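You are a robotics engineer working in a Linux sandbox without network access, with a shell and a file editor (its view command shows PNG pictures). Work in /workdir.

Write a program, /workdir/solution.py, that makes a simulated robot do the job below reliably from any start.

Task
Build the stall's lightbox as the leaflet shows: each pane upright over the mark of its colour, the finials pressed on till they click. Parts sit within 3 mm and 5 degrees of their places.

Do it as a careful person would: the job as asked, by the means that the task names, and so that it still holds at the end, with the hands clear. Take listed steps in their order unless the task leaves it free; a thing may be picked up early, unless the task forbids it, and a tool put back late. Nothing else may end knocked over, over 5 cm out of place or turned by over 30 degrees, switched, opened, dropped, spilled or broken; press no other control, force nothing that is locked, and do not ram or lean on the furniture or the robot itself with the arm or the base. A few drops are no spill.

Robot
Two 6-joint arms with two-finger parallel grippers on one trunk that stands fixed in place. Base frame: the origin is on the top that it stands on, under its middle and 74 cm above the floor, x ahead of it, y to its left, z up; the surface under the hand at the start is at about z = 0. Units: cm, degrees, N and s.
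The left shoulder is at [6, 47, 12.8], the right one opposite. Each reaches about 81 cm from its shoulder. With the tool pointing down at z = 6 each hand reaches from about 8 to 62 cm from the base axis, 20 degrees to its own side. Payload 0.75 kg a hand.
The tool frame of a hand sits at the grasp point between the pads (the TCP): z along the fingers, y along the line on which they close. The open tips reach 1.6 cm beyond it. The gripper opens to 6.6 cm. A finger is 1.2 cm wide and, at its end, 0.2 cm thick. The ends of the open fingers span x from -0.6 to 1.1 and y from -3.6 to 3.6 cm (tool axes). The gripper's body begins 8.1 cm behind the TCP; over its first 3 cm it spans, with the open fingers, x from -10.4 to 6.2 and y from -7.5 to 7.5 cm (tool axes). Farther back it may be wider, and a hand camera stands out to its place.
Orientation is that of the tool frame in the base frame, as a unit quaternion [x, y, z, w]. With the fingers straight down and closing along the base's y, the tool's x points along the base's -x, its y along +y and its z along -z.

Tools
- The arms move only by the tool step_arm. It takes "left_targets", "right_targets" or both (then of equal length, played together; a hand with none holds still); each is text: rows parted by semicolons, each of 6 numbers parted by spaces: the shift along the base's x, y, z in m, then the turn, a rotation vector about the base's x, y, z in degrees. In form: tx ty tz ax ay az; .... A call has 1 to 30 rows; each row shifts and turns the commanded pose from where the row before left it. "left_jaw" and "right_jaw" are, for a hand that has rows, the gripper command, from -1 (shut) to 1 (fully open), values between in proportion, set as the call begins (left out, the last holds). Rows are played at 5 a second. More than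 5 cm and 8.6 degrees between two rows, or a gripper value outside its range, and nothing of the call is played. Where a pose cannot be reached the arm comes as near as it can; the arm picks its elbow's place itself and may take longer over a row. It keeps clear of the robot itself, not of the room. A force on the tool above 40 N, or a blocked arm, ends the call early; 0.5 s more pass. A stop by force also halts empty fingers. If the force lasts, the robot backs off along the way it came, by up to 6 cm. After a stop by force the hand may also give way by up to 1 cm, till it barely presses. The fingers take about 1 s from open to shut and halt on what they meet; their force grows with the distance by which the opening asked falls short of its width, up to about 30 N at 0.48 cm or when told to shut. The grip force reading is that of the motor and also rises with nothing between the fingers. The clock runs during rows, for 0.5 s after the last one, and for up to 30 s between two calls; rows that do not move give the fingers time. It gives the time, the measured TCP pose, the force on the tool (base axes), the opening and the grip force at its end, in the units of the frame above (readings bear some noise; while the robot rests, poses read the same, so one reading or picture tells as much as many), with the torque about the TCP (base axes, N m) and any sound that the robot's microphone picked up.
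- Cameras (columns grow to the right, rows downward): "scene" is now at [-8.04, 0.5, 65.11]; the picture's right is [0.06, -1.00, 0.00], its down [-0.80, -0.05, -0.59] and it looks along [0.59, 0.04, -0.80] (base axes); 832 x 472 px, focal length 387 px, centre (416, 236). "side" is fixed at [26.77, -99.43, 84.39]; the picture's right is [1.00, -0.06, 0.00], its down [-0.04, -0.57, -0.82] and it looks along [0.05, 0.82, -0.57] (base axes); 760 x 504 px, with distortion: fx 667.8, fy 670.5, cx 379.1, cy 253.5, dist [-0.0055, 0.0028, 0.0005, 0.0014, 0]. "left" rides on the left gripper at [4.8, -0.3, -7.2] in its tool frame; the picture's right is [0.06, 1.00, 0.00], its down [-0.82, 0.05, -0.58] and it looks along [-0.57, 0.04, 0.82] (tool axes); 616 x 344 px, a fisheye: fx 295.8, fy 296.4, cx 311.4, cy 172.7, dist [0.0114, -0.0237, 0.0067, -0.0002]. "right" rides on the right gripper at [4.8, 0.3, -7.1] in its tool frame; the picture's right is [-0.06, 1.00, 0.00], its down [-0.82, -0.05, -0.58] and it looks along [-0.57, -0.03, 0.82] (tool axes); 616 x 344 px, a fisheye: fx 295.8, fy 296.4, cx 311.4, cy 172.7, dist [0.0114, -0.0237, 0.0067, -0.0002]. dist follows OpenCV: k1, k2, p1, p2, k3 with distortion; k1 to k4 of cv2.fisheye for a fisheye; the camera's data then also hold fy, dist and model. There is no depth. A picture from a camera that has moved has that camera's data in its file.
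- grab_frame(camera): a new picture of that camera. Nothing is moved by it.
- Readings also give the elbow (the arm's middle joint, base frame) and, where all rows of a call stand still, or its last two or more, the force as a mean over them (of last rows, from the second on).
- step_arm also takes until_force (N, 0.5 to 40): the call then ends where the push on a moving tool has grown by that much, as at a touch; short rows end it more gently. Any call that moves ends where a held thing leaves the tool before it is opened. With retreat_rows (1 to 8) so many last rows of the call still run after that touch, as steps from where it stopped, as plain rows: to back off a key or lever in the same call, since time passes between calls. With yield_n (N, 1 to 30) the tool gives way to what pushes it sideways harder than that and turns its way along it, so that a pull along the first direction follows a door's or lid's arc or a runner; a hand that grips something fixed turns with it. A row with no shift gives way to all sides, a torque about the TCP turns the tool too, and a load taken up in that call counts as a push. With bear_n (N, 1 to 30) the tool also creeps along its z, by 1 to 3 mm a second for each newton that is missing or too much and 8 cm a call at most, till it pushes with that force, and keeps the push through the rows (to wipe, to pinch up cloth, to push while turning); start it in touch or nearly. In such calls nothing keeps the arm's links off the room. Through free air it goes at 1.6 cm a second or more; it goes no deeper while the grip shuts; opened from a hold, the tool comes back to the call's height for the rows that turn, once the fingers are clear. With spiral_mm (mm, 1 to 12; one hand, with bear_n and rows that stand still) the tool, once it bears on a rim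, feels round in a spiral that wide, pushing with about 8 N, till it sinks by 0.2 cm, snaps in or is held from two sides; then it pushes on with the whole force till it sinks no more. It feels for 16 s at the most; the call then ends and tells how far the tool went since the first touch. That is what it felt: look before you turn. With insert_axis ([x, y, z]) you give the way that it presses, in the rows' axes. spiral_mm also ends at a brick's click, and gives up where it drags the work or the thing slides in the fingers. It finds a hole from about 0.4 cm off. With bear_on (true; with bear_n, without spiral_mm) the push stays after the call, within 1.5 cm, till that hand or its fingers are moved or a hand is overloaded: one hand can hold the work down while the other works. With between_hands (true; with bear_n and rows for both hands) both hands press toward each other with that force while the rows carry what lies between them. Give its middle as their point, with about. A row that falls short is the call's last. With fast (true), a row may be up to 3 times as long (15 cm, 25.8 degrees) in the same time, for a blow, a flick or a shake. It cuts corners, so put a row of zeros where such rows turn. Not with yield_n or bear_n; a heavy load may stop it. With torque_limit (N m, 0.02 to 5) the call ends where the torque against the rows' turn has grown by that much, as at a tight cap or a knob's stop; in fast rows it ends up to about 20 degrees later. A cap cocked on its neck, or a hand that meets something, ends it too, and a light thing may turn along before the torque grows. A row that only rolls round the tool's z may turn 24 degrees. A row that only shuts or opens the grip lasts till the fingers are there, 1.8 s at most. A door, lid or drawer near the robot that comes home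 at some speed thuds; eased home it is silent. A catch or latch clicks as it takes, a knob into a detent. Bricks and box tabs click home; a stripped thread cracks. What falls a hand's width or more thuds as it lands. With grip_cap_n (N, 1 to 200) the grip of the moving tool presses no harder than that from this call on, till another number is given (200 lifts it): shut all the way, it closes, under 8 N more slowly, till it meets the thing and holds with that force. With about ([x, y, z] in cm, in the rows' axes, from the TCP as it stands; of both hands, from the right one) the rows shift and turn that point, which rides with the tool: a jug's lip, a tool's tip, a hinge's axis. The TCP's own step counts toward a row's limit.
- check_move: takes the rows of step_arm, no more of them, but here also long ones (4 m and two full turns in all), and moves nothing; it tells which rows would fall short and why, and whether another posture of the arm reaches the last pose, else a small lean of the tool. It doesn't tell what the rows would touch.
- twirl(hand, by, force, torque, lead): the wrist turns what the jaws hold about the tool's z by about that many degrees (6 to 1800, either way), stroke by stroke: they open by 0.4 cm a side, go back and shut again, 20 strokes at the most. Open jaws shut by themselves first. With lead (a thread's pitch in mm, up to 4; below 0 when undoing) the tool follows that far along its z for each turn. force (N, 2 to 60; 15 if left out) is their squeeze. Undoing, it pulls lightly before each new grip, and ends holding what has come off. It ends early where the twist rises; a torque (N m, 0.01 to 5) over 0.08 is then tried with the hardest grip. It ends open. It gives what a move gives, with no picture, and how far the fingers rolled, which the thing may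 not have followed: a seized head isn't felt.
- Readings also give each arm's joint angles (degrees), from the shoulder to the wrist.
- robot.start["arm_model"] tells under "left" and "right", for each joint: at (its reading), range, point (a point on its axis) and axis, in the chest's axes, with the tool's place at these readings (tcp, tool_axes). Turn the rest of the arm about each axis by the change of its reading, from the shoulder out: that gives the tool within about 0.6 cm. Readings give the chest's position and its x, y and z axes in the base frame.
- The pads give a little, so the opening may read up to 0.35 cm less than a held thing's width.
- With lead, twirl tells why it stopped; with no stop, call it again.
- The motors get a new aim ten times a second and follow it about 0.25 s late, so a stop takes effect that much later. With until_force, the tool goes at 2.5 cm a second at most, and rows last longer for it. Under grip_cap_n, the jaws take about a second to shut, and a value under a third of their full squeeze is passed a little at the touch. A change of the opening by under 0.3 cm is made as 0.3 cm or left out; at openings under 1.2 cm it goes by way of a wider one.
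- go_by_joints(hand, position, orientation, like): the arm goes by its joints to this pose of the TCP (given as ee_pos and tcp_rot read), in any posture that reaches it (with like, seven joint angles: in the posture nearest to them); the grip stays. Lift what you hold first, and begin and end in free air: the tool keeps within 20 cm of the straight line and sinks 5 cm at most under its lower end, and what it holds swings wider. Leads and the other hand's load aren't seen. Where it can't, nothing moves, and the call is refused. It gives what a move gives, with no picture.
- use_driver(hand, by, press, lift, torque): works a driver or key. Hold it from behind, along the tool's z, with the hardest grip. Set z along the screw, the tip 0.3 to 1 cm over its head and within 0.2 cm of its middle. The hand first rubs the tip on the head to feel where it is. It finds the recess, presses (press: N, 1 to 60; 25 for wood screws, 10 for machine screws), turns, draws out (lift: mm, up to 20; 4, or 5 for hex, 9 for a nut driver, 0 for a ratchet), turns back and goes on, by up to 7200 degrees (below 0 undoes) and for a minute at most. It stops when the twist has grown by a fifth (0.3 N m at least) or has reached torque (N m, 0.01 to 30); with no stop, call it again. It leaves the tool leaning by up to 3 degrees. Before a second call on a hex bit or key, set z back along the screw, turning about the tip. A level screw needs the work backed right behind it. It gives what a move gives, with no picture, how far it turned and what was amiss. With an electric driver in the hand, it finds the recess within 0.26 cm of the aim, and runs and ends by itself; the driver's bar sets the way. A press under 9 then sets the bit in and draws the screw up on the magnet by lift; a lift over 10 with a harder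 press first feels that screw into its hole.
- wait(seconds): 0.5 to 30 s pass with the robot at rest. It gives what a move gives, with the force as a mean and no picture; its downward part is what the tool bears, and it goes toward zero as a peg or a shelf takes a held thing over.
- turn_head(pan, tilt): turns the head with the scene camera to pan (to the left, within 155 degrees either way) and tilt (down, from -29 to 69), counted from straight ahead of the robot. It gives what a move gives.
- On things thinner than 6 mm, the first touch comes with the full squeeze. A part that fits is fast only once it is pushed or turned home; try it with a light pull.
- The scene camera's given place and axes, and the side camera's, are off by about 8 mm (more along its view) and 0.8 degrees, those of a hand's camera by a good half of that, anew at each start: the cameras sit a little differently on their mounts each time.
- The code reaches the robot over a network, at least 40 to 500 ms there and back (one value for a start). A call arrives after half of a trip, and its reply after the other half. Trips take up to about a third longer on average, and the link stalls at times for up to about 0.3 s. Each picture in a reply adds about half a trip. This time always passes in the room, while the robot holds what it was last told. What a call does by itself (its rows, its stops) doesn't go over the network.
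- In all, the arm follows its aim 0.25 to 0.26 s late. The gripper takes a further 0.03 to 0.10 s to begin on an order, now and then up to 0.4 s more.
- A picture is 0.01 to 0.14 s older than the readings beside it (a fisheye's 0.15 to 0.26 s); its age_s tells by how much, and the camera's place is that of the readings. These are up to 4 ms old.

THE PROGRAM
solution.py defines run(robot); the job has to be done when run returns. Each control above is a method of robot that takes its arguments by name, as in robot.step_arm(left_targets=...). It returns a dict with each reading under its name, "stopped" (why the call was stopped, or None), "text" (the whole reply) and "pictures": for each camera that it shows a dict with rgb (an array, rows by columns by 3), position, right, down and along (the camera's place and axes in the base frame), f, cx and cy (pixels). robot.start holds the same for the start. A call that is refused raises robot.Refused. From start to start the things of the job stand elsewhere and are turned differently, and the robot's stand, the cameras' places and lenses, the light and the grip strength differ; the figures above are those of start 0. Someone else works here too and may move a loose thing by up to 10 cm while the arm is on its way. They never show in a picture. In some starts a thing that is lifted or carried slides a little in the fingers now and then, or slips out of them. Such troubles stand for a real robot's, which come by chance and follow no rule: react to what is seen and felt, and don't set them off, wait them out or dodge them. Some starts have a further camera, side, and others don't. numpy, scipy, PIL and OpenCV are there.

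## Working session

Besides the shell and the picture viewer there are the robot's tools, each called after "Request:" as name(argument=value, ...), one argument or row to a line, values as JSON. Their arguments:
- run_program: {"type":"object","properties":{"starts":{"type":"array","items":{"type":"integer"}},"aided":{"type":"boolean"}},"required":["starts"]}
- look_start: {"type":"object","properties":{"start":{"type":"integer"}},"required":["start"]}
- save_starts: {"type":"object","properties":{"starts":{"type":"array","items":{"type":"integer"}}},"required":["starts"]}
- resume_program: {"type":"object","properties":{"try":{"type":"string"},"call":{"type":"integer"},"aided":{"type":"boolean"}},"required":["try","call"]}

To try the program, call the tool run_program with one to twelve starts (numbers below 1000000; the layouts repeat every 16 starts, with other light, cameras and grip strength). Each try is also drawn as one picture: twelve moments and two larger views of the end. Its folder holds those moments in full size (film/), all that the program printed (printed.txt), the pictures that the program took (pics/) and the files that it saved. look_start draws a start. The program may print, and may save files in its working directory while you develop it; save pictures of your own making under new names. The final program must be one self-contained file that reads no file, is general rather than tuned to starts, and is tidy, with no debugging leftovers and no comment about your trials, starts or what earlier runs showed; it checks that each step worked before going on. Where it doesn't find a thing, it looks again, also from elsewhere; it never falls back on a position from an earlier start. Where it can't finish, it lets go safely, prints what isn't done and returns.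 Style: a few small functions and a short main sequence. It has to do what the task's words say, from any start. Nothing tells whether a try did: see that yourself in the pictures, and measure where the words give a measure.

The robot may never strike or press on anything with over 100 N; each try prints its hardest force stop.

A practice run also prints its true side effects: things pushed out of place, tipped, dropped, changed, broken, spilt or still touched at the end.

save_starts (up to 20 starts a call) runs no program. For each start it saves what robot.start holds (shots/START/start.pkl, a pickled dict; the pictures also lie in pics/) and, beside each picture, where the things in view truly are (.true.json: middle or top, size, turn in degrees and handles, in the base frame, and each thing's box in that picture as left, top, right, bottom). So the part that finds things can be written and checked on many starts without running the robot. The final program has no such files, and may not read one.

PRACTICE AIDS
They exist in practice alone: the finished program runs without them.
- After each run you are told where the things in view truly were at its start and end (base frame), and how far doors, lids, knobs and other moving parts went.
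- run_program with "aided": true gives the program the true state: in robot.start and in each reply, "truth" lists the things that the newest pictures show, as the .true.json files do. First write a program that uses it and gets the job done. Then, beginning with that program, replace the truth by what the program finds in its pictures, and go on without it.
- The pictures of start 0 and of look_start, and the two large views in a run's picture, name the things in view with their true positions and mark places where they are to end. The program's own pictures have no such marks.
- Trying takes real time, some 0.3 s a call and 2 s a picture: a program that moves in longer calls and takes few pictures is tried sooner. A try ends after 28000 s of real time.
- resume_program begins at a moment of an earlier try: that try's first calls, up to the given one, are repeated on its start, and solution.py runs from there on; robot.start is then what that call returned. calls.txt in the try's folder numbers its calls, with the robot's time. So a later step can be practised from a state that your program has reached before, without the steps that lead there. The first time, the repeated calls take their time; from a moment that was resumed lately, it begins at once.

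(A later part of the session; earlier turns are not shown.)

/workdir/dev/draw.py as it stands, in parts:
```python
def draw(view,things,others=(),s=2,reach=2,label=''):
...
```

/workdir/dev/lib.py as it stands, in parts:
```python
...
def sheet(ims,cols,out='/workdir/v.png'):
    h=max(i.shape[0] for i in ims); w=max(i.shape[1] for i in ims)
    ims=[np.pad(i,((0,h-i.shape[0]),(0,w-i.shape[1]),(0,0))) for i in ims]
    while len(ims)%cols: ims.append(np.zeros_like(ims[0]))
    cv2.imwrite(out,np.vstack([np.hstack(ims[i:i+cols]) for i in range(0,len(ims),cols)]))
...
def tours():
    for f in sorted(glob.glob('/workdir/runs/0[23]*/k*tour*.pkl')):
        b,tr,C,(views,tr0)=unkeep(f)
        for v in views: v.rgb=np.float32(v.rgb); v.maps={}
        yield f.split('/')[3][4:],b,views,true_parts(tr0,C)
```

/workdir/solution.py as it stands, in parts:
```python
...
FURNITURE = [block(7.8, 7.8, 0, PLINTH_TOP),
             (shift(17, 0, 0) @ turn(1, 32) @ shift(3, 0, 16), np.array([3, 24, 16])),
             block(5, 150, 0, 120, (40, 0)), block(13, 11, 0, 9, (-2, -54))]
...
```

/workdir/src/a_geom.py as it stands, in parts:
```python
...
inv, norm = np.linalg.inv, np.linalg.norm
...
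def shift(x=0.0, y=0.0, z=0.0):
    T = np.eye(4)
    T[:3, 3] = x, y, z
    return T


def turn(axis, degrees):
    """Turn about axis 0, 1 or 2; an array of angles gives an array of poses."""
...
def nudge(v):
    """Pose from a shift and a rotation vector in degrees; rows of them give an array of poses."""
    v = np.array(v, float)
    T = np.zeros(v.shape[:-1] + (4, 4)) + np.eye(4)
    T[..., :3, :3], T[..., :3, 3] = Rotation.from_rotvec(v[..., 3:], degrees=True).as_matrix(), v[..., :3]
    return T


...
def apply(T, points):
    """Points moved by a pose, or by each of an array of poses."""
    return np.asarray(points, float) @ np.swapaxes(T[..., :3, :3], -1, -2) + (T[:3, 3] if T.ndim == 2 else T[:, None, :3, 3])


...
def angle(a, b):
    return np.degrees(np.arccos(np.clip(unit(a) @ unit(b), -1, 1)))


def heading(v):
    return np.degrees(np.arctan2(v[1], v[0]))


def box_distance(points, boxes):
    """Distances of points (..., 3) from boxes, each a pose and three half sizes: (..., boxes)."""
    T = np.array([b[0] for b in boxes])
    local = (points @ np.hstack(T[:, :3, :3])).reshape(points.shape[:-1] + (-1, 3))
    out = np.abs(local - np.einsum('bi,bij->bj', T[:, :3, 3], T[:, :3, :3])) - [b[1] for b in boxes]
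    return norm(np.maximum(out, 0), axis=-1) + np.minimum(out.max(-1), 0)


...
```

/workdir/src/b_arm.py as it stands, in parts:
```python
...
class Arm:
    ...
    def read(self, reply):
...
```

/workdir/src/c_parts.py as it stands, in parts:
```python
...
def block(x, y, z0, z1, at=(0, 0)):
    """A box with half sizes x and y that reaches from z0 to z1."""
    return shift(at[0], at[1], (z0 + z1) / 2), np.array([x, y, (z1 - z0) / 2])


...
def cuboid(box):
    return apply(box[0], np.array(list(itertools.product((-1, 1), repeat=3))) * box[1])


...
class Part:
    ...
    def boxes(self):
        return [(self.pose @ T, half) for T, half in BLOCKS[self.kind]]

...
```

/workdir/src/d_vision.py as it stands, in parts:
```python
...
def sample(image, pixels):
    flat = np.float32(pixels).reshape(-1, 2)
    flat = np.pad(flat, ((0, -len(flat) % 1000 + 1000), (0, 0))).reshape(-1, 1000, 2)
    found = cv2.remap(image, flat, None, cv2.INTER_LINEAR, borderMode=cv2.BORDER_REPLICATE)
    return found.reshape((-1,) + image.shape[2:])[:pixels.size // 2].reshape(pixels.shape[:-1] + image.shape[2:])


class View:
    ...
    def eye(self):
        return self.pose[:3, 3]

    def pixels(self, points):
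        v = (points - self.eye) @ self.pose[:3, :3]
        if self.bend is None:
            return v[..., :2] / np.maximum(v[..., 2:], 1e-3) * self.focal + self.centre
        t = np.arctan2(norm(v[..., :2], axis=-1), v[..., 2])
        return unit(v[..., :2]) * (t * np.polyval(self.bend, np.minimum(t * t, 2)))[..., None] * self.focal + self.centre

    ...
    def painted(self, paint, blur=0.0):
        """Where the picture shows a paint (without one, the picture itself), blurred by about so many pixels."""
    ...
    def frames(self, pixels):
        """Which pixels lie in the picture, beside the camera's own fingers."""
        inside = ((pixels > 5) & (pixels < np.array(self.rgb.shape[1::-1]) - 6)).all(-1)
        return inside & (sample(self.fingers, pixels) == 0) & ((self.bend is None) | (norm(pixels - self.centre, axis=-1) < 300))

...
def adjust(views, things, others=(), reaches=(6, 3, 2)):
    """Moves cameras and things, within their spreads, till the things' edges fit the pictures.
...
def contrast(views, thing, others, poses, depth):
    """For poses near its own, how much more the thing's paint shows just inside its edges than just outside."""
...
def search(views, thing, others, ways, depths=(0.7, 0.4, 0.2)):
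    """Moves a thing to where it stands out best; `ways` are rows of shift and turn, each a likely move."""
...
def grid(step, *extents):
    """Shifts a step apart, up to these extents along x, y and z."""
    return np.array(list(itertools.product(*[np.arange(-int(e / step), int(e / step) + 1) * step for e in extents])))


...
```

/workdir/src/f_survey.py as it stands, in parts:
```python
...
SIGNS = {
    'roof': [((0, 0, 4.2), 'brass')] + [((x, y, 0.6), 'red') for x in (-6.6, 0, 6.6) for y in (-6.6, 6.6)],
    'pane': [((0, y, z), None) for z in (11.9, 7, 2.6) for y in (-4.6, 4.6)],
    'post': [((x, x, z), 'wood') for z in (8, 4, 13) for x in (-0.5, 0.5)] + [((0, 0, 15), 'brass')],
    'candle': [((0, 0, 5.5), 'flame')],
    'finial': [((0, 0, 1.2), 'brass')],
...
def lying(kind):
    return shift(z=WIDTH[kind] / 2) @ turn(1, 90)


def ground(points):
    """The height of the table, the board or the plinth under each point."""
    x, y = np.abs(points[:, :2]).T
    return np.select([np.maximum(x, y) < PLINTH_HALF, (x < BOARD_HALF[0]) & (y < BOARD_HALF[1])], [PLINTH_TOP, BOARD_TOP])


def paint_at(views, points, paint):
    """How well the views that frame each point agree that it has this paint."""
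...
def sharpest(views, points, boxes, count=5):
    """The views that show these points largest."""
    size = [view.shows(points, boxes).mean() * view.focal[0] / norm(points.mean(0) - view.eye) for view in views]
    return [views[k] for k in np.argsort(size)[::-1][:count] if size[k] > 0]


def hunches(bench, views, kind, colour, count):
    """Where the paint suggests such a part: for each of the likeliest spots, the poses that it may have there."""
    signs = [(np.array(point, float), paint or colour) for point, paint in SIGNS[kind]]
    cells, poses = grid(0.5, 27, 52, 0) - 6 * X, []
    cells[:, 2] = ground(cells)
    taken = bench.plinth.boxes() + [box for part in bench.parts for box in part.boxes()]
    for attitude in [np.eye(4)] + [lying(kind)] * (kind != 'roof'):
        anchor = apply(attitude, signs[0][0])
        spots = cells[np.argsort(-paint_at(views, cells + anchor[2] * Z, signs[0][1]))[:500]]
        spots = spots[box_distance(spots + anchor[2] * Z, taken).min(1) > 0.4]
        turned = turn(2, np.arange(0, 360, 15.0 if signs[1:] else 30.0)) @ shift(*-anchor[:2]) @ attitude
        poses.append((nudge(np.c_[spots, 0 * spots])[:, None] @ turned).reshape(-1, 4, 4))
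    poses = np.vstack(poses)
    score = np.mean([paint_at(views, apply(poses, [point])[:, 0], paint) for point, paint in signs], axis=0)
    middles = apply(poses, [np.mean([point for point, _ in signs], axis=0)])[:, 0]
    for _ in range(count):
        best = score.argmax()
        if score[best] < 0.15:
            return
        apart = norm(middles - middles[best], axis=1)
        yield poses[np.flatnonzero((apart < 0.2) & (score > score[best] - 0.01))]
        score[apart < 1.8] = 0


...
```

```bash
cd /workdir; for f in dbg draw lib e7 e11 t29 dry mont; do echo "#### $f"; cat dev/$f.py; done
```

```text
#### dbg


# ======== practice-only helpers
import pickle, time, faulthandler, threading, os, sys
np.set_printoptions(suppress=True,linewidth=200,precision=2)
def watchdog(seconds):
    def bark():
        print('WATCHDOG', flush=True); faulthandler.dump_traceback(file=sys.stdout); sys.stdout.flush()
        import _thread; _thread.interrupt_main()
        k=threading.Timer(20, lambda: os._exit(3)); k.daemon=True; k.start()
    t = threading.Timer(seconds, bark); t.daemon = True; t.start(); return t
class Spy:
    def __init__(s,robot): s.r=robot; s.start=robot.start; s.Refused=robot.Refused; s.last=robot.start; s.n=0; s.truth=robot.start.get('truth'); s.t=0; s.log=[]
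    def __getattr__(s,k):
        f=getattr(s.r,k)
        def g(**a):
            r=f(**a); s.n+=1; s.truth=r.get('truth',s.truth); s.t=r.get('time_s',s.t)
            if 'time_s' in r:
                s.last=r
                extra=[l for l in r['text'].split('\n') if not l.startswith(('time_s','left_','right_','chest','head','left joints','right joints'))]
                if extra or r['stopped']: print('   #%d t=%.0f'%(s.n,s.t),r['stopped'] or '',extra)
            return r
        return g
def true_things(bench,name):
    tr=bench.robot.truth; C=np.array(bench.robot.C)
    return [(np.array(t['centre'])-[C[0],C[1],0],t['yaw'],t['tilt']) for t in tr if name in t['name']]
def true_near(bench,part):
    c=apply(part.pose,[0,0,{'post':8.05,'pane':6.25,'roof':2.7,'finial':1.3,'candle':3.35}[part.kind]])
    L=true_things(bench,part.kind)
    if not L: return 'no truth'
    t=min(L,key=lambda t:norm(t[0]-c))
    return '%s true %s yaw %d tilt %d | est-true %s yaw %.1f tilt %.1f'%(part,t[0],t[1],t[2],c-t[0],heading(part.pose[:,0]),angle(part.pose[:3,2],Z))
def snap(bench,view,things,label='',s=1.5):
    bench.snaps=getattr(bench,'snaps',0)+1
    cv2.imwrite('s%03d_%s.jpg'%(bench.snaps,label.replace(' ','_')),draw(view,things,[bench.plinth]+bench.parts,s=s,label='%d %s'%(bench.snaps,label)),[cv2.IMWRITE_JPEG_QUALITY,88])
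class Pk(pickle.Pickler):
    def persistent_id(s,o):
        if isinstance(o,type) and o.__module__=='<run_path>': return o.__name__
        if isinstance(o,Spy): return 'None'
        if isinstance(o,np.ndarray) and o.dtype==np.float32 and o.ndim==3: return 'blank'
def keep(bench,label,*objs):
    bench.kept=getattr(bench,'kept',0)+1
    with open('k%03d_%s_c%d.pkl'%(bench.kept,label,bench.robot.n),'wb') as f: Pk(f).dump((bench,bench.robot.truth,getattr(bench.robot,'C',None),objs))
def truth_parts(bench):
    out=[]
    for t in bench.robot.start['truth']:
        k=t['name'].split()[-1]
        if k not in BLOCKS: continue
        c=np.array(t['centre'])-[bench.robot.C[0],bench.robot.C[1],0]
        if k=='finial': T=shift(*c)@turn(2,t['yaw']-90)@turn(1,90)@shift(z=-1.3)
        else: T=shift(*c)@turn(2,t['yaw']+(90 if k=='pane' else 0))@shift(z=-t['size'][2]/2)
        out.append(Part(k,T,t['name'].split()[0] if k=='pane' else None))
    return out
def begin(robot):
    spy=Spy(robot); bench=Bench(spy)
    if spy.truth: spy.C=[t for t in spy.truth if 'plinth' in t['name']][0]['centre']
    return bench
class Upk(pickle.Unpickler):
    def persistent_load(s,n): return None if n=='None' else np.zeros((344,616,3),'f4') if n=='blank' else globals()[n]
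def resume(robot,path):
    bench,truth,C,objs=Upk(open(path,'rb')).load()
    spy=Spy(robot); spy.C=C; spy.truth=spy.truth or truth; spy.n=int(path.split('_c')[-1][:-4]); bench.robot=spy
    for a in bench.arms:
        a.robot=spy
        if getattr(a,'open_view',None) is None: a.open_view=View(pickle.load(open('/workdir/shots/0/start.pkl','rb'))['pictures'][a.name],a.tool()@a.mount(),np.ones(6),a); a.open_view.cover_fingers(a.mount(),OPEN)
    return bench,objs
def tru(bench,part):
    c=apply(part.pose,[0,0,{'post':8.05,'pane':6.25,'roof':2.7,'finial':1.3,'candle':3.35}[part.kind]])
    return min(true_things(bench,part.kind),key=lambda t:norm(t[0]-c))
_adjust=adjust; DBG=dict(bench=None,tag='',snap=True)
def adjust(views,things,others=(),reaches=(6,3,2)):
    b=DBG['bench']; real=[t for t in things if isinstance(t,Part)]
    if b is None or not real or sys._getframe(1).f_code.co_name not in ('sight','measure'): return _adjust(views,things,others,reaches)
    before=[t.pose for t in list(views)+list(things)]; _adjust(views,things,others,reaches); p=real[0]
    who=sys._getframe(2).f_code.co_name; b.snaps=getattr(b,'snaps',0)+1
    print(' [%d] #%d %s %s fit %.2f/%d moved %s'%(b.snaps,b.robot.n,who,true_near(b,p) if b.robot.truth else p,p.fit,p.support,gap_between(before[len(views)+list(things).index(p)],p.pose)))
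    ims=[draw(v,things,[b.plinth]+b.parts,s=1,label='%d %s %s'%(b.snaps,who,v.arm.name if v.arm else 'scene')) for v in views]
    cv2.imwrite('s%03d_%s.jpg'%(b.snaps,p.kind),np.hstack(ims) if len({i.shape for i in ims})==1 else ims[0],[cv2.IMWRITE_JPEG_QUALITY,85])
    if DBG['snap']:
        vs=[copy.copy(v) for v in views]
        for v,T in zip(vs,before): v.rgb=np.float16(v.rgb); v.fitted=v.pose; v.pose=T
        with open('v%03d_%s.pkl'%(b.snaps,p.kind),'wb') as f: Pk(f).dump((b,b.robot.truth,b.robot.C if b.robot.truth else None,(vs,list(things),before[len(views):])))
#### draw
def draw(view,things,others=(),s=2,reach=2,label=''):
    im=cv2.resize(np.uint8(np.clip(view.rgb[:,:,::-1]*0.9,0,1)**0.8*255),None,fx=s,fy=s,interpolation=cv2.INTER_CUBIC)
    al=list(things)+list(others)
    v0=view
    for t in things:
        view=v0.of(t)
        for pts,dirs,paint in outline(view,t,al):
            for u in view.pixels(apply(t.pose,pts)): cv2.circle(im,tuple(np.int32(((u+0.5)*s-0.5)*16)),14,(255,0,255),-1,cv2.LINE_AA,4)
        pts,tg,n,_=trace(view,t,al,reach)
        if len(pts):
            u=view.pixels(apply(t.pose,pts)); ok=abs(((tg-u)*n).sum(1))<1.3
            for v in u[ok]: cv2.circle(im,tuple(np.int32(((v+0.5)*s-0.5)*16)),16,(255,255,0),-1,cv2.LINE_AA,4)
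    if view.bend is not None and view.pose[2,1]>0: im=cv2.rotate(im,cv2.ROTATE_180)
    cv2.putText(im,label,(4,14),0,0.5,(0,255,255),1)
    return im
#### lib
import glob,pickle,json,sys,os,time
exec(''.join(open(f).read() for f in sorted(glob.glob('/workdir/src/*.py'))))
np.set_printoptions(suppress=True,linewidth=170,precision=2)
exec(open('/workdir/dev/draw.py').read())
def loadpic(f):
    d=json.load(open(f[:-4]+'.json')); d['rgb']=cv2.imread(f)[:,:,::-1].copy(); return d
def sheet(ims,cols,out='/workdir/v.png'):
    h=max(i.shape[0] for i in ims); w=max(i.shape[1] for i in ims)
    ims=[np.pad(i,((0,h-i.shape[0]),(0,w-i.shape[1]),(0,0))) for i in ims]
    while len(ims)%cols: ims.append(np.zeros_like(ims[0]))
    cv2.imwrite(out,np.vstack([np.hstack(ims[i:i+cols]) for i in range(0,len(ims),cols)]))
def nominal(h):
    sd=SIDES[h]; r=unit(np.array([0.06*sd,0.998,0])); a=np.array([-0.574,0.0345*sd,0.818]); a=unit(a-r*(r@a))
    M=shift(4.75,-0.29*sd,-7.09); M[:3,:3]=np.column_stack([r,np.cross(a,r),a]); return M

class Upk(pickle.Unpickler):
    def persistent_load(s,n): return None if n=='None' else np.zeros((344,616,3),'f4') if n=='blank' else globals()[n]
def unkeep(f): return Upk(open(f,'rb')).load()
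def true_parts(tr,C):
    out=[]
    for t in tr:
        k=t['name'].split()[-1]
        if k not in BLOCKS: continue
        c=np.array(t['centre'])-[C[0],C[1],0]
        if k=='finial' or (k=='candle' and t['tilt']>60): T=shift(*c)@turn(2,t['yaw']-90)@turn(1,90)@shift(z=-1.3 if k=='finial' else -3.35)
        else: T=shift(*c)@turn(2,t['yaw']+(90 if k=='pane' else 0))@shift(z=-t['size'][2]/2)
        out.append(Part(k,T,t['name'].split()[0] if k=='pane' else None))
    return out
def ideal(s):
    st=pickle.load(open('/workdir/shots/%d/start.pkl'%s,'rb')); tr={}
    for f in glob.glob('/workdir/shots/%d/pics/*.true.json'%s):
        for t in json.load(open(f))['things']: tr[(t['name'],tuple(t.get('centre',())))]=t
    tr=list(tr.values())
    class R:
        start=st
        def grab_frame(s,camera): return st
    b=Bench(R()); C=[t for t in tr if 'plinth' in t['name']][0]['centre']; b.head=shift(-C[0],-C[1])
    for a in b.arms: a.base=b.head
    b.parts=true_parts(tr,C); return b,C
def tours():
    for f in sorted(glob.glob('/workdir/runs/0[23]*/k*tour*.pkl')):
        b,tr,C,(views,tr0)=unkeep(f)
        for v in views: v.rgb=np.float32(v.rgb); v.maps={}
        yield f.split('/')[3][4:],b,views,true_parts(tr0,C)
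#### e7
def all_places():
    P=[Place('candle',None,shift(z=PLINTH_TOP),0.8,())]
    P+=[Place('post',None,CORNERS[k],TENON,()) for k in (1,2,0,3)]
    P+=[Place('pane',c,QUARTERS[k]@shift(PITCH,0,PLINTH_TOP),POST_BODY,((k+1)%4,(k+2)%4)) for k,c in ((3,'orange'),(2,'green'),(0,'yellow'),(1,'pink'))]
    P+=[Place('roof',None,shift(z=EAVES),PIN,(0,1,2,3))]
    P+=[Place('finial',None,shift(z=TENON+POST_BODY+ROOF_PLATE)@CORNERS[k],PIN-ROOF_PLATE,(k,)) for k in (1,2,0,3)]
    return P
RESUME='/workdir/runs/022_start0/k015_job10_c473.pkl'
LAST=12
def run(robot):
    watchdog(1500)
    if RESUME: bench,(first,)=resume(robot,RESUME)
    else:
        bench=begin(robot); L,R=bench.arms; first=0
        for a in bench.arms: a.follow([bench.rest_posture(a)])
        bench.robot.turn_head(pan=0,tilt=55)
        find_plinth(bench); bench.parts=truth_parts(bench)
        for a in (L,R):
            calibrate_on_plinth(bench,a); print(a.name,a.error,np.abs([gap_between(a.tool(q)@a.mount(),seen) for q,seen,_ in a.sightings]).max(0))
            if a is L: bench.park(a)
    DBG['bench']=bench
    if 'c473' in RESUME:
        for p in bench.parts:
            if p.kind=='finial': c=apply(p.pose,[0,0,1.3]); p.pose=shift(*c)@turn(2,-90)@shift(*-c)@p.pose
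    for i,place in list(enumerate(all_places()))[first:LAST]:
        keep(bench,'job%d'%i,i)
        for _ in range(3):
            p=choose(bench,[p for p in bench.parts if p.kind==place.kind and p.colour==place.colour and not p.placed],[place]); T=p.goal@p.grasp
            print('JOB',i,place.kind,place.colour,p.arm.name,'giver' if p.giver else '','setdown' if p.place is None else '','cost %.1f z %.1f tilt %+.0f az %.0f early %d t=%.0f'%(p.cost,p.grasp[2,3],angle(T[:3,2],-Z)*np.sign(T[2,0]),heading(T[:3,2]),p.early,bench.robot.t))
            fit_part(bench,p)
            if p.part.placed: break
    keep(bench,'job%d'%LAST,LAST)
    for a in bench.arms: bench.park(a)
#### e11
def run(robot):
    watchdog(400)
    bench=begin(robot); L,R=bench.arms; views=[]
    print('start z',[round(a.tool()[2,3],1) for a in bench.arms])
    for a in bench.arms: a.follow([bench.rest_posture(a)])
    bench.robot.turn_head(pan=0,tilt=55)
    find_plinth(bench)
    for a in (L,R):
        views+=calibrate_on_plinth(bench,a); print(a.name,len(views),np.abs([gap_between(a.tool(q)@a.mount(),seen) for q,seen,_ in a.sightings]).max(0))
        if a is L: bench.park(a)
    views+=tour(bench)
    bench.parts=truth_parts(bench); post=[p for p in bench.parts if p.kind=='post'][0]; bench.fixtures=[]
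    for d in ([-1,0,0.7],[0,-1,0.7],[0,1,0.7]):
        try: views.append(bench.look_at(apply(post.pose,[[x,y,z] for x in (-1,1) for y in (-1,1) for z in (6,10,14)]),d,(16,20,24)))
        except Trouble as t: print(t)
    for v in views: v.rgb=np.float16(v.rgb); v.maps={}
    keep(bench,'tour',views,robot.start['truth'])
#### t29
exec(open('/workdir/dev/lib.py').read())
def mid(p): return p.boxes()[0][0][:3,3]
sel=sys.argv[1:]
for name,b,views,T in tours():
    if sel and name[5:] not in sel: continue
    b.parts=[]; t0=time.time(); views=views[:[v.arm for v in views].index(None)+1]; line=[]
    for kind,colour,n in KIT:
        c=sorted([pin_down(b,views,kind,colour,P) for P in hunches(b,views,kind,colour,n+3)],key=lambda p:-p.standing)
        o=[]; got=[]
        for p in c:
            t=min([t for t in T if t.kind==kind and t.colour==colour],key=lambda t:norm(mid(t)-mid(p))); d=norm(mid(t)-mid(p))
            dup=any(norm(mid(p)-mid(g))<1.5 for g in got)
            if dup: continue
            ang=angle(p.pose[:3,2],t.pose[:3,2]) if kind in('finial','candle') else (heading(p.pose[:,0])-heading(t.pose[:,0])+45)%90-45
            o.append(('%.2f/%.2f d%.1f a%.0f'%(p.standing,p.fit,d,ang)) if d<1.5 else 'X%.2f/%.2f'%(p.standing,p.fit))
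            if len(got)<n: got.append(p)
        b.parts+=got; line.append((colour or kind)[:3]+': '+', '.join(o[:n+1]))
    print(name,'%.0fs'%(time.time()-t0),' | '.join(line),flush=True)
#### dry
# kinematic dry run: arms go exactly where told, vision is stubbed
exec(open('/workdir/dev/lib.py').read())
src=open('/workdir/dev/e7.py').read(); exec(src[:src.index('RESUME')])
import traceback
ROWS=[0]; LOW=[9,'']; B=[None]
def play(self,postures,opening=None,**o):
    postures=np.array(postures)
    if (slack(postures)<-3).any(): raise Trouble('out of reach')
    ROWS[0]+=len(postures)+2.5+1.5
    self.q=self.aim=np.array(postures[-1],float)
    if self.held: self.held.pose=self.tool()@self.grip
    if opening is not None: self.gap=opening if opening>0 else WIDTH[B[0].cur.kind]-0.1
Arm.play=play
FRICTION=FRICTION*0
def sight(bench,arm,part): bench.cur=part
def measure(self):
    self.move_on(self.pairs[self.station]); return True
Watch.measure=measure
def press(arm): return True
def dry(s,verbose=False):
    b,C=ideal(s); B[0]=b; ROWS[0]=0; P=all_places(); out=[]; t0=time.time()
    st=b.robot.start
    for a in b.arms:
        a.q=a.aim=b.rest_posture(a); a.gap=OPEN
        a.open_view=View(st['pictures'][a.name],a.tool()@a.mount(),np.ones(6),a); a.open_view.cover_fingers(a.mount(),OPEN)
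    for g in [[p] for p in P[:10]]+[P[10:]]:
        for _ in range(10):
            parts=[p for p in b.parts if g and p.kind==g[0].kind and p.colour==g[0].colour and not p.placed]
            if not parts: break
            try:
                p=choose(b,parts,g); T=p.goal@p.grasp
                out.append('%s%s%s %.1f/%d%s'%(str(p.part)[:3],'>' if p.giver else '_' if p.place is None else ' ',p.arm.name[0].upper(),p.cost,angle(T[:3,2],-Z),'e%d'%p.early if p.early else ''))
                b.plan=p; fit_part(b,p)
                if p.place is not None: g=[x for x in g if x is not p.place]
            except Trouble as t:
                out.append('!!'+str(t)+' @'+'/'.join(f.name for f in traceback.extract_tb(t.__traceback__)[2:]))
                if verbose: return b
                for a in b.arms: a.held=None; a.q=a.aim=b.rest_posture(a); a.gap=OPEN
                parts[0].placed=True; parts[0].pose=g[0].pose
                if g[0].kind=='post': b.posts[[np.allclose(T,g[0].pose) for T in CORNERS].index(True)]=parts[0]
                g=g[1:]
    _print(s,'y%d'%C[1],' | '.join(out),'cpu %.0fs robot %.0fs'%(time.time()-t0,ROWS[0]/5),flush=True)
    return b
_print=print
if __name__=='__main__':
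    print=lambda *a,**k: None
    for s in map(int,sys.argv[1:]): dry(s)
#### mont
import sys,cv2,numpy as np,glob
def mont(files,out,cols=2,scale=1.0,rot=True,crop=None):
    ims=[]
    for f in files:
        i=cv2.imread(f)
        if rot and ('left' in f.split('/')[-1] or 'right' in f.split('/')[-1]): i=cv2.rotate(i,cv2.ROTATE_180)
        if crop: i=i[crop[1]:crop[3],crop[0]:crop[2]]
        i=cv2.resize(i,None,fx=scale,fy=scale,interpolation=cv2.INTER_CUBIC)
        cv2.putText(i,f.split('/')[-1][:-4],(4,14),0,0.5,(0,255,255),1)
        ims.append(i)
    h=max(i.shape[0] for i in ims); w=max(i.shape[1] for i in ims)
    ims=[np.pad(i,((0,h-i.shape[0]),(0,w-i.shape[1]),(0,0))) for i in ims]
    while len(ims)%cols: ims.append(np.zeros_like(ims[0]))
    cv2.imwrite(out,np.vstack([np.hstack(ims[i:i+cols]) for i in range(0,len(ims),cols)]))
if __name__=='__main__':
    import argparse
    a=argparse.ArgumentParser(); a.add_argument('f',nargs='+'); a.add_argument('-c',type=int,default=2); a.add_argument('-s',type=float,default=1); a.add_argument('-o',default='v.png'); a.add_argument('--crop',type=int,nargs=4); a.add_argument('--norot',action='store_true')
    a=a.parse_args(); mont(a.f,a.o,a.c,a.s,not a.norot,a.crop)
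```

View /workdir/start0/pics/000_scene.png

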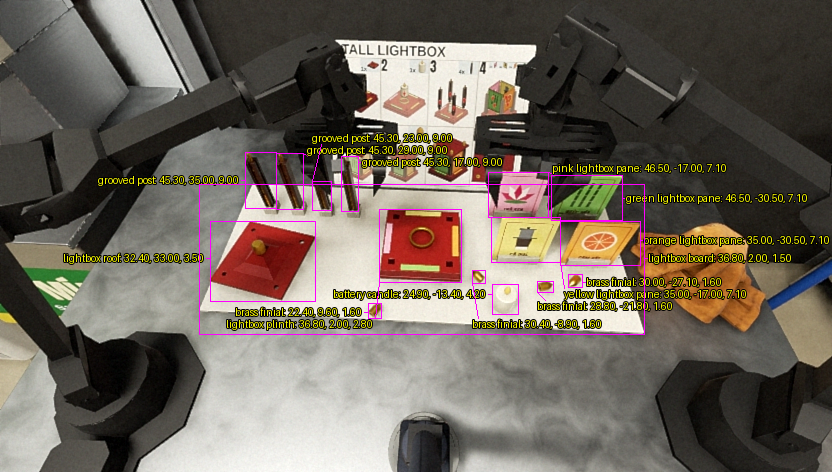

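```bash
cd /workdir; cat > dev/t30.py <<'EOF'
exec(open('/workdir/dev/lib.py').read())
for name,b,views,T in tours():
    if name[5:]==sys.argv[1]:
        n=[v.arm for v in views].index(None)
        print(len(views),n)
        sheet([draw(v,[],s=1,label=str(k))[:344,:616] for k,v in list(enumerate(views))[n-6:]][:9],3); break
EOF
python3 dev/t30.py 23; ls runs | tail -30
```

```text
16 12
011_start0
012_start0
013_start0
014_start0
015_start0
016_start0
017_start0
018_start0
019_start0
020_start0
021_start0
022_start0
023_start0
024_start0
025_start0
026_start0
027_start1
027_start2
028_start19
028_start20
028_start21
028_start22
028_start23
028_start24
028_start25
028_start26
028_start28
028_start29
028_start30
028_start31
```

View /workdir/v.png

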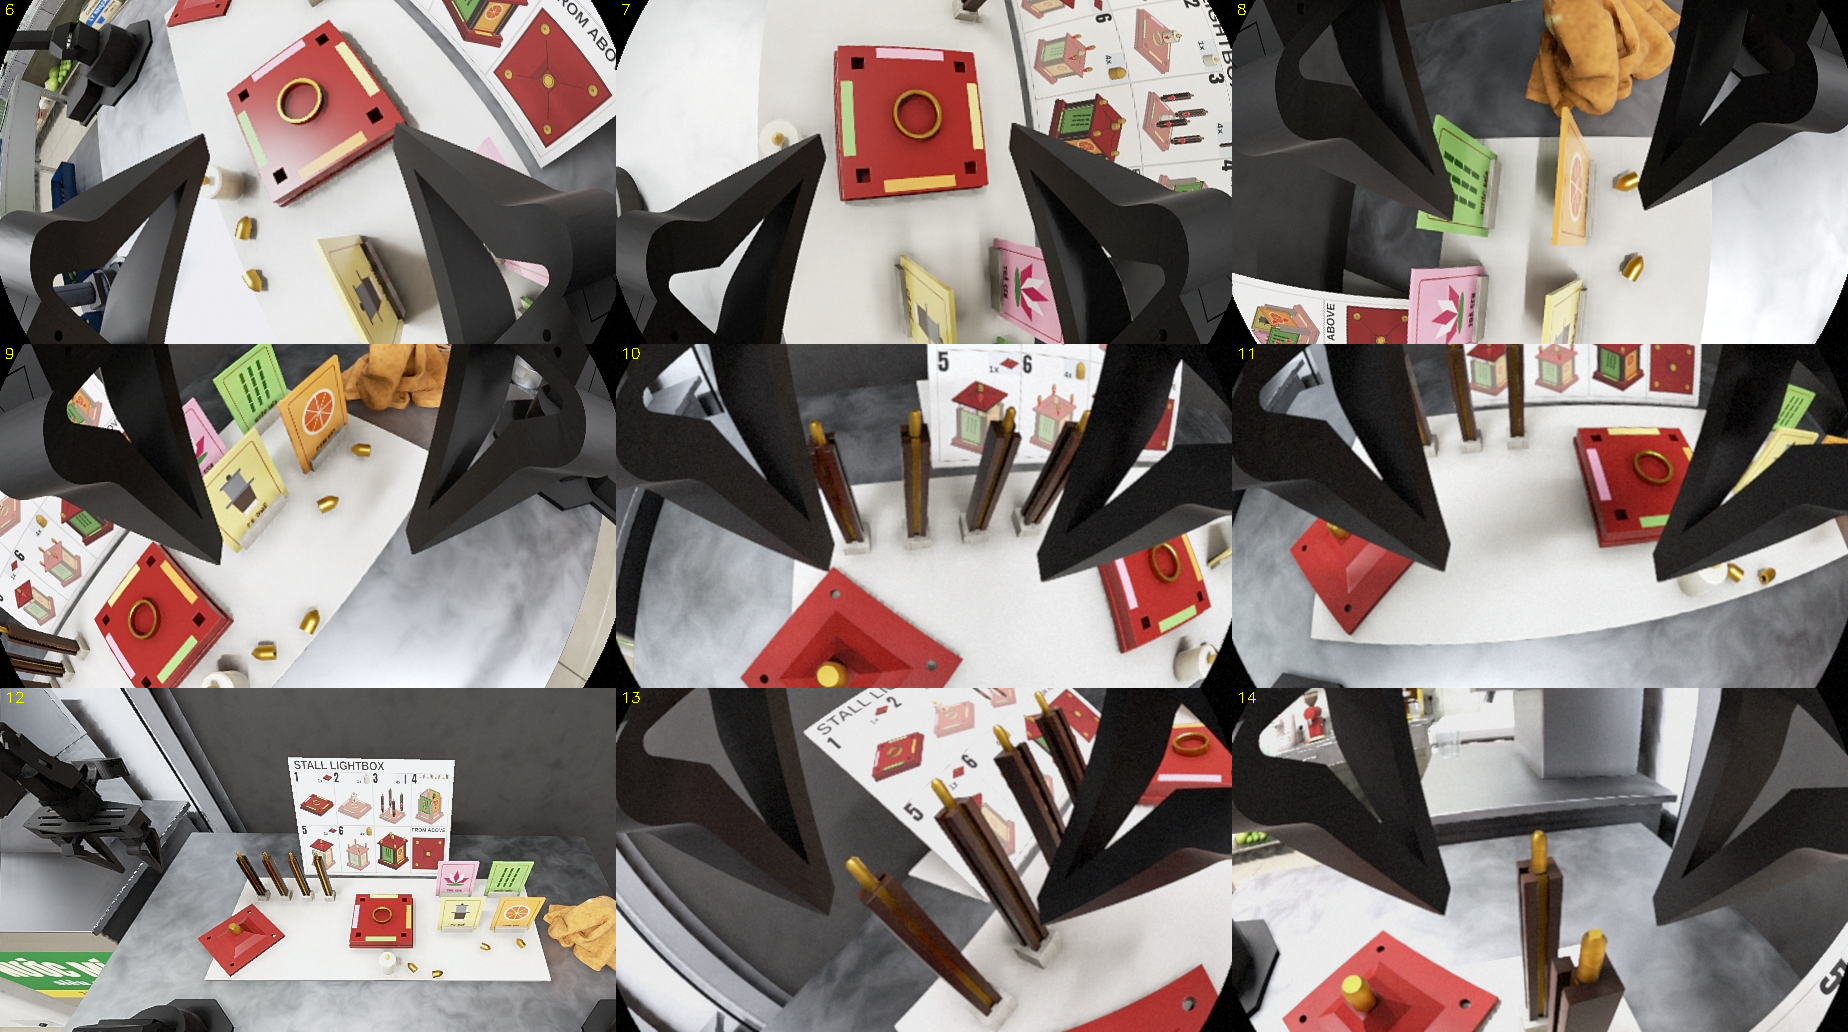

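```bash
cd /workdir; python3 - <<'EOF'
s=open('src/f_survey.py').read()
i=s.index('def hunches(')
s=s[:i]+'''def without(view, boxes):
    """The view with these boxes masked out."""
    view = copy.copy(view)
    view.fingers = view.fingers.copy()
    for T, half in boxes:
        corners = cuboid((T, half + 0.3))
        if angle(corners - view.eye, view.pose[:3, 2]).max() < 75:
            cv2.fillConvexPoly(view.fingers, cv2.convexHull(np.int32(view.pixels(corners))), 1)
    return view


def hunches(bench, views, kind, colour, count):
    """Where the paint suggests such a part: for each of the likeliest spots, the poses that it may have there."""
    signs = [(np.array(point, float), paint or colour) for point, paint in SIGNS[kind]]
    cells, poses = grid(0.5, 27, 52, 0) - 6 * X, []
    cells[:, 2] = ground(cells)
    taken = bench.plinth.boxes() + [box for part in bench.parts for box in part.boxes()]
    views = [without(view, taken) for view in views]
    for attitude in [np.eye(4)] + [lying(kind)] * (kind != 'roof'):
        anchor = apply(attitude, signs[0][0])
        spots = cells[box_distance(cells + anchor[2] * Z, taken + FURNITURE).min(1) > 0.4]
        spots = spots[np.argsort(-paint_at(views, spots + anchor[2] * Z, signs[0][1]))[:500]]
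        yaws = np.arange(0, 360, 15.0 if signs[1:] else 30.0 if attitude[2, 2] < 0.5 else 360)
        poses.append((nudge(np.c_[spots, 0 * spots])[:, None] @ turn(2, yaws) @ shift(*-anchor[:2]) @ attitude).reshape(-1, 4, 4))
    poses = np.vstack(poses)
    score = np.mean([paint_at(views, apply(poses, [point])[:, 0], paint) for point, paint in signs], axis=0)
    middles = apply(poses, [np.mean([point for point, _ in signs], axis=0)])[:, 0]
    for _ in range(count):
        best = score.argmax()
        if score[best] < 0.12:
            return
        yield poses[best]
        score[norm(middles - middles[best], axis=1) < 1.8] = 0


def variants(kind, pose):
    """Poses that are easily taken for this one."""
    if kind in ('roof', 'pane'):
        return [pose]
    if kind == 'post':
        return [pose @ turn(2, yaw) for yaw in range(0, 90, 15)]
    sign = np.array(SIGNS[kind][0][0], float)
    spot = apply(pose, sign)[None] * [1, 1, 0]
    spot = shift(*spot[0, :2], ground(spot)[0])
    lies = turn(2, np.arange(0, 360, 30.0)) @ shift(-sign[2]) @ lying(kind)
    return spot @ np.vstack([lies, [np.eye(4)]])


def swings(part, sizes):
    """Shifts of these sizes along x, y and z, and turns round them about the part's middle."""
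    lever = part.pose[:3, 3] - part.boxes()[0][0][:3, 3]
    return np.block([[np.eye(3), np.zeros((3, 3))], [np.cross(np.radians(np.eye(3)), lever), np.eye(3)]]) * np.c_[sizes]


def pin_down(views, kind, colour, pose, others):
    """The part that fits the views best near this pose; `standing` tells how well it stands out."""
    trials = [Part(kind, T, colour) for T in variants(kind, pose)]
    corners = np.vstack([cuboid(box) for box in trials[-1].boxes()])
    views = sharpest(views, corners, [box for other in others for box in other.boxes()])
    shifts = nudge(np.pad(grid(0.25, 1, 1, 0), ((0, 0), (0, 3))))
    for part in trials:
        scores = contrast(views, part, others, shifts @ part.pose, 0.3)
        part.pose, part.standing = shifts[scores.argmax()] @ part.pose, scores.max()
    trials = sorted(trials, key=lambda part: -part.standing)[:3]
    for part in trials:
        tilt = 7 if kind == 'candle' else 3
        search(views, part, others, swings(part, [0.4, 0.4, 0.2, tilt, tilt, 10]), (0.5, 0.3, 0.2))
        part.spread = np.r_[0.4, 0.4, 0.2, tilt, tilt, 10]
        adjust([copy.copy(view) for view in views], [part], others, (4, 2))
        part.standing = contrast(views, part, others, part.pose[None], 0.3)[0]
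    return max(trials, key=lambda part: part.standing + part.fit / 2)
'''
open('src/f_survey.py','w').write(s)
t=open('dev/t29.py').read().replace("pin_down(b,views,kind,colour,P)","pin_down(views,kind,colour,P,[b.plinth]+b.parts)")
open('dev/t29.py','w').write(t)
EOF
(timeout 280 python3 dev/t29.py 1 2 19 20 21 22 23 > /tmp/a.txt 2>&1 &) ; timeout 280 python3 dev/t29.py 24 25 26 28 29 30 31 > /tmp/b.txt 2>&1; sleep 3; cat /tmp/a.txt /tmp/b.txt
```

```text
start1 14s roo: 0.61/0.84 d0.6 a-0, X0.06/0.12 | pin: 0.53/0.67 d0.1 a0, X0.25/0.43 | yel: 0.47/0.67 d0.3 a0, X0.34/0.57 | ora: X0.12/0.26, X0.12/0.27 | gre: 0.49/0.78 d0.5 a-2, X0.20/0.35 | pos: 0.46/0.70 d0.3 a10, 0.46/0.79 d0.2 a-3, 0.39/0.71 d0.3 a-0, 0.30/0.60 d0.3 a-0, X0.08/0.16 | can: 0.65/0.84 d0.3 a0, X0.31/0.32 | fin: 0.66/0.89 d0.2 a0, 0.65/0.78 d0.2 a0, 0.61/0.86 d0.3 a1, 0.59/0.83 d0.3 a2, X0.25/0.32
start2 12s roo: 0.65/0.87 d0.2 a1, X0.03/0.06 | pin: 0.53/0.77 d0.1 a-0, X0.14/0.26 | yel: 0.54/0.79 d0.2 a-0, X0.27/0.56 | ora: X0.17/0.28, X0.11/0.21 | gre: 0.40/0.87 d0.2 a-2, X0.23/0.40 | pos: 0.46/0.70 d0.2 a-7, 0.43/0.73 d0.2 a2, 0.41/0.70 d0.3 a-1, 0.41/0.68 d0.2 a-2, X0.17/0.31 | can: 0.55/0.80 d0.2 a1, X0.35/0.31 | fin: 0.69/0.89 d0.2 a3, 0.63/0.97 d0.2 a1, 0.61/0.85 d0.2 a2, 0.55/0.76 d0.2 a1, X0.18/0.31
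start19 12s roo: 0.65/0.96 d0.2 a0 | pin: 0.55/0.80 d0.2 a-0, X0.24/0.36 | yel: 0.53/0.80 d0.2 a-0, X0.28/0.46 | ora: X0.17/0.28, X0.13/0.28 | gre: 0.48/0.88 d0.7 a-2, X0.29/0.55 | pos: 0.49/0.68 d0.1 a12, 0.48/0.75 d0.2 a-3, 0.38/0.68 d0.2 a-0, 0.37/0.68 d0.0 a-1 | can: 0.55/0.79 d0.3 a0, X0.38/0.38 | fin: 0.72/0.90 d0.2 a0, 0.65/0.87 d0.2 a1, 0.61/0.93 d0.3 a1, 0.52/0.78 d0.4 a3, X0.21/0.38
start20 11s roo: 0.60/0.87 d0.2 a-0, X0.06/0.11 | pin: 0.46/0.76 d0.1 a-1, X0.19/0.36 | yel: 0.34/0.84 d0.3 a-1, X0.26/0.48 | ora: X0.10/0.14, X0.09/0.18 | gre: 0.45/0.85 d0.3 a-1, X0.38/0.54 | pos: 0.41/0.78 d0.5 a-1, 0.40/0.69 d0.1 a1, 0.38/0.67 d0.4 a1, 0.37/0.58 d0.1 a-5, X0.07/0.16 | can: 0.65/0.88 d0.2 a1, X0.32/0.41 | fin: 0.59/0.87 d0.1 a1, 0.56/0.80 d0.1 a1, 0.55/0.81 d0.1 a9, 0.52/0.82 d0.3 a180, X0.21/0.33
start22 12s roo: 0.70/0.92 d0.3 a-0, X0.04/0.07 | pin: 0.47/0.68 d0.2 a-0, X0.14/0.30 | yel: 0.54/0.82 d0.3 a-0, X0.31/0.49 | ora: X0.19/0.29, X0.16/0.23 | gre: 0.34/0.69 d0.7 a3, X0.29/0.41 | pos: 0.52/0.71 d0.5 a-28, 0.50/0.74 d0.2 a-3, 0.49/0.75 d0.2 a-2, 0.48/0.78 d0.2 a-14, X0.06/0.16 | can: 0.52/0.84 d0.2 a3, X0.39/0.30 | fin: 0.67/0.90 d0.3 a2, 0.65/0.95 d0.2 a2, 0.57/0.92 d0.2 a2, 0.51/0.94 d0.2 a1, X0.31/0.38
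start23 11s roo: 0.58/0.95 d0.1 a0, X0.03/0.06 | pin: 0.49/0.72 d0.1 a-0, X0.22/0.42 | yel: 0.41/0.63 d0.2 a-0, X0.11/0.25 | ora: X0.16/0.23, X0.14/0.25 | gre: 0.43/0.72 d0.2 a-0, X0.18/0.37 | pos: 0.46/0.76 d0.2 a0, 0.43/0.69 d0.2 a0, 0.43/0.70 d0.3 a2, X0.13/0.22, X0.10/0.19 | can: 0.54/0.81 d0.2 a1, X0.32/0.32 | fin: 0.62/0.86 d0.1 a1, 0.59/0.90 d0.1 a1, 0.58/0.89 d0.1 a1, 0.58/0.87 d0.2 a0, X0.17/0.29
start24 14s roo: 0.71/0.94 d0.2 a-1, X0.06/0.16 | pin: 0.47/0.76 d0.1 a-0, X0.19/0.30 | yel: 0.60/0.83 d0.1 a-0, X0.24/0.41 | ora: X0.15/0.19, X0.14/0.26 | gre: 0.38/0.72 d0.3 a-2, X0.26/0.45 | pos: 0.43/0.69 d0.3 a1, 0.41/0.64 d0.1 a-1, 0.36/0.72 d0.3 a2, 0.34/0.63 d0.2 a1, X0.13/0.26 | can: X0.25/0.24, X0.22/0.28 | fin: 0.71/0.92 d0.2 a1, 0.68/0.81 d0.3 a0, 0.66/0.87 d0.2 a2, 0.47/0.65 d0.5 a165, X0.32/0.50
start25 12s roo: 0.66/0.93 d0.2 a-0, X0.09/0.12 | pin: 0.59/0.80 d0.1 a-0, X0.25/0.39 | yel: 0.49/0.67 d0.2 a0, X0.25/0.54 | ora: X0.14/0.17, X0.07/0.18 | gre: 0.46/0.85 d0.6 a0, X0.30/0.63 | pos: 0.49/0.77 d0.2 a4, 0.48/0.72 d0.2 a2, 0.44/0.60 d0.3 a-27, 0.37/0.65 d0.2 a1, X0.11/0.26 | can: 0.62/0.83 d0.5 a16, X0.38/0.41 | fin: 0.69/0.94 d0.3 a1, 0.68/0.82 d0.3 a1, 0.62/0.86 d0.1 a1, 0.61/0.95 d0.2 a1, X0.19/0.20
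start26 12s roo: 0.59/0.92 d0.3 a-0, X0.03/0.07 | pin: 0.49/0.73 d0.2 a0, X0.23/0.37 | yel: 0.50/0.76 d0.3 a-0, X0.27/0.49 | ora: X0.13/0.25, X0.08/0.16 | gre: 0.42/0.74 d0.6 a0, X0.13/0.24 | pos: 0.51/0.74 d0.3 a-0, 0.41/0.68 d0.2 a-2, 0.39/0.79 d0.3 a9, 0.36/0.60 d0.2 a-1, X0.13/0.23 | can: 0.66/0.95 d0.5 a12, X0.41/0.42 | fin: 0.68/0.94 d0.2 a1, 0.64/0.93 d0.2 a1, 0.57/0.82 d0.2 a1, 0.39/0.87 d0.5 a4, X0.18/0.43
start28 13s roo: 0.62/0.93 d0.3 a0, X0.02/0.07 | pin: 0.45/0.75 d0.2 a-0, X0.20/0.38 | yel: 0.46/0.81 d0.2 a0, X0.25/0.48 | ora: X0.16/0.26, X0.16/0.27 | gre: 0.37/0.77 d0.1 a-2, X0.24/0.41 | pos: 0.50/0.69 d0.3 a-0, 0.50/0.81 d0.3 a-0, 0.47/0.69 d0.2 a-4, 0.46/0.68 d0.1 a43 | can: 0.63/0.82 d0.4 a12, X0.38/0.31 | fin: 0.69/0.85 d0.2 a2, 0.69/0.93 d0.2 a1, 0.60/0.86 d0.3 a2, 0.56/0.89 d0.3 a1, X0.19/0.26
start29 11s roo: 0.60/0.96 d0.2 a-0 | pin: 0.48/0.73 d0.2 a-0, X0.20/0.33 | yel: 0.43/0.71 d0.2 a0, X0.25/0.67 | ora: X0.15/0.28, X0.12/0.20 | gre: 0.40/0.85 d0.5 a-0, X0.19/0.43 | pos: 0.55/0.79 d0.1 a-1, 0.51/0.75 d0.2 a0, 0.50/0.77 d0.3 a-2, 0.47/0.75 d0.1 a1, X0.12/0.21 | can: 0.61/0.87 d0.3 a0, X0.37/0.31 | fin: 0.66/0.87 d0.2 a1, 0.63/0.95 d0.3 a1, 0.57/0.98 d0.3 a2, 0.51/0.71 d0.8 a138, X0.25/0.41
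start31 11s roo: 0.55/0.88 d0.3 a-0, X0.05/0.14 | pin: 0.46/0.70 d0.3 a-0, X0.23/0.38 | yel: 0.50/0.71 d0.3 a0, X0.20/0.44 | ora: X0.12/0.33, X0.09/0.17 | gre: 0.37/0.83 d0.4 a-0, X0.19/0.30 | pos: 0.53/0.78 d0.1 a-2, 0.47/0.62 d0.2 a24, 0.42/0.72 d0.3 a1, 0.35/0.73 d0.1 a0, X0.12/0.13 | can: 0.59/0.75 d0.3 a1, X0.31/0.33 | fin: 0.62/0.79 d0.2 a1, 0.56/0.86 d0.2 a1, 0.54/0.83 d0.2 a1, 0.52/0.69 d0.3 a178, X0.21/0.38
```

```bash
cd /workdir; cat > dev/t31.py <<'EOF'
exec(open('/workdir/dev/lib.py').read())
for name,b,views,T in tours():
    if name[5:] not in sys.argv[1:]: continue
    views=views[:[v.arm for v in views].index(None)+1]
    p=[t for t in T if t.colour=='orange'][0]
    b.parts=[t for t in T if t.colour in ('pink','yellow') or t.kind=='roof']
    pts=apply(p.pose,[s for s,_ in SIGNS['pane']])
    print(paint_at(views,pts,'orange'))
    for v in views:
        u=v.pixels(pts); print(v.frames(u)*1, sample(v.painted('orange',1.5),u), sample(v.rgb,u)[0])
    for P in hunches(b,views,'pane','orange',4): print(P[:3,3],P[:3,2],heading(P[:,0]))
    print([ (t.colour,t.pose[:3,3]) for t in T if t.kind=='pane'])
EOF
python3 dev/t31.py 23
```

```text
[0.57 0.51 0.53 0.31 0.3  0.3 ]
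[1 1 1 1 1 1] [0.74 0.78 0.72 0.36 0.37 0.  ] [0.95 0.74 0.33]
[1 1 1 1 1 1] [0.78 0.96 0.6  0.25 0.27 0.46] [0.99 0.77 0.36]
[0 0 0 0 0 0] [0. 0. 0. 0. 0. 0.] [0.9  0.88 0.86]
[0 0 0 0 0 0] [0. 0. 0. 0. 0. 0.] [0.99 0.99 1.  ]
[0 0 0 0 0 0] [0.   0.   0.   0.26 0.   0.36] [0.17 0.16 0.17]
[0 0 0 0 0 0] [0. 0. 0. 0. 0. 0.] [0.11 0.09 0.09]
[0 0 0 0 0 0] [0. 0. 0. 0. 0. 0.] [0.16 0.16 0.15]
[0 0 0 0 0 0] [0.   0.09 0.01 0.   0.   0.  ] [0.58 0.54 0.45]
[1 1 1 1 1 1] [0.49 0.1  0.02 0.   0.   0.  ] [0.92 0.7  0.36]
[1 1 1 1 1 1] [0.63 0.71 0.9  0.77 0.66 0.86] [0.95 0.74 0.37]
[0 0 0 0 0 0] [0. 0. 0. 0. 0. 0.] [0.17 0.16 0.14]
[0 0 0 0 0 0] [0.26 0.89 0.   0.   0.   0.  ] [0.2  0.12 0.03]
[1 1 1 1 1 1] [0.6  0.36 0.76 0.39 0.45 0.39] [1.02 0.86 0.39]
[ -6.25 -45.75   0.  ] [0. 0. 1.] -45.000000000000014
[ -5.56 -47.81   0.  ] [0. 0. 1.] -75.00000000000003
[  2.66 -54.17   0.2 ] [-0.71  0.71  0.  ] 135.0
[ -1.81 -42.06   0.  ] [0. 0. 1.] -14.999999999999996
[('green', array([  9.7 , -32.5 ,   0.85])), ('orange', array([ -1.8 , -32.5 ,   0.85])), ('yellow', array([ -1.8 , -19.  ,   0.85])), ('pink', array([  9.7 , -19.  ,   0.85]))]
```

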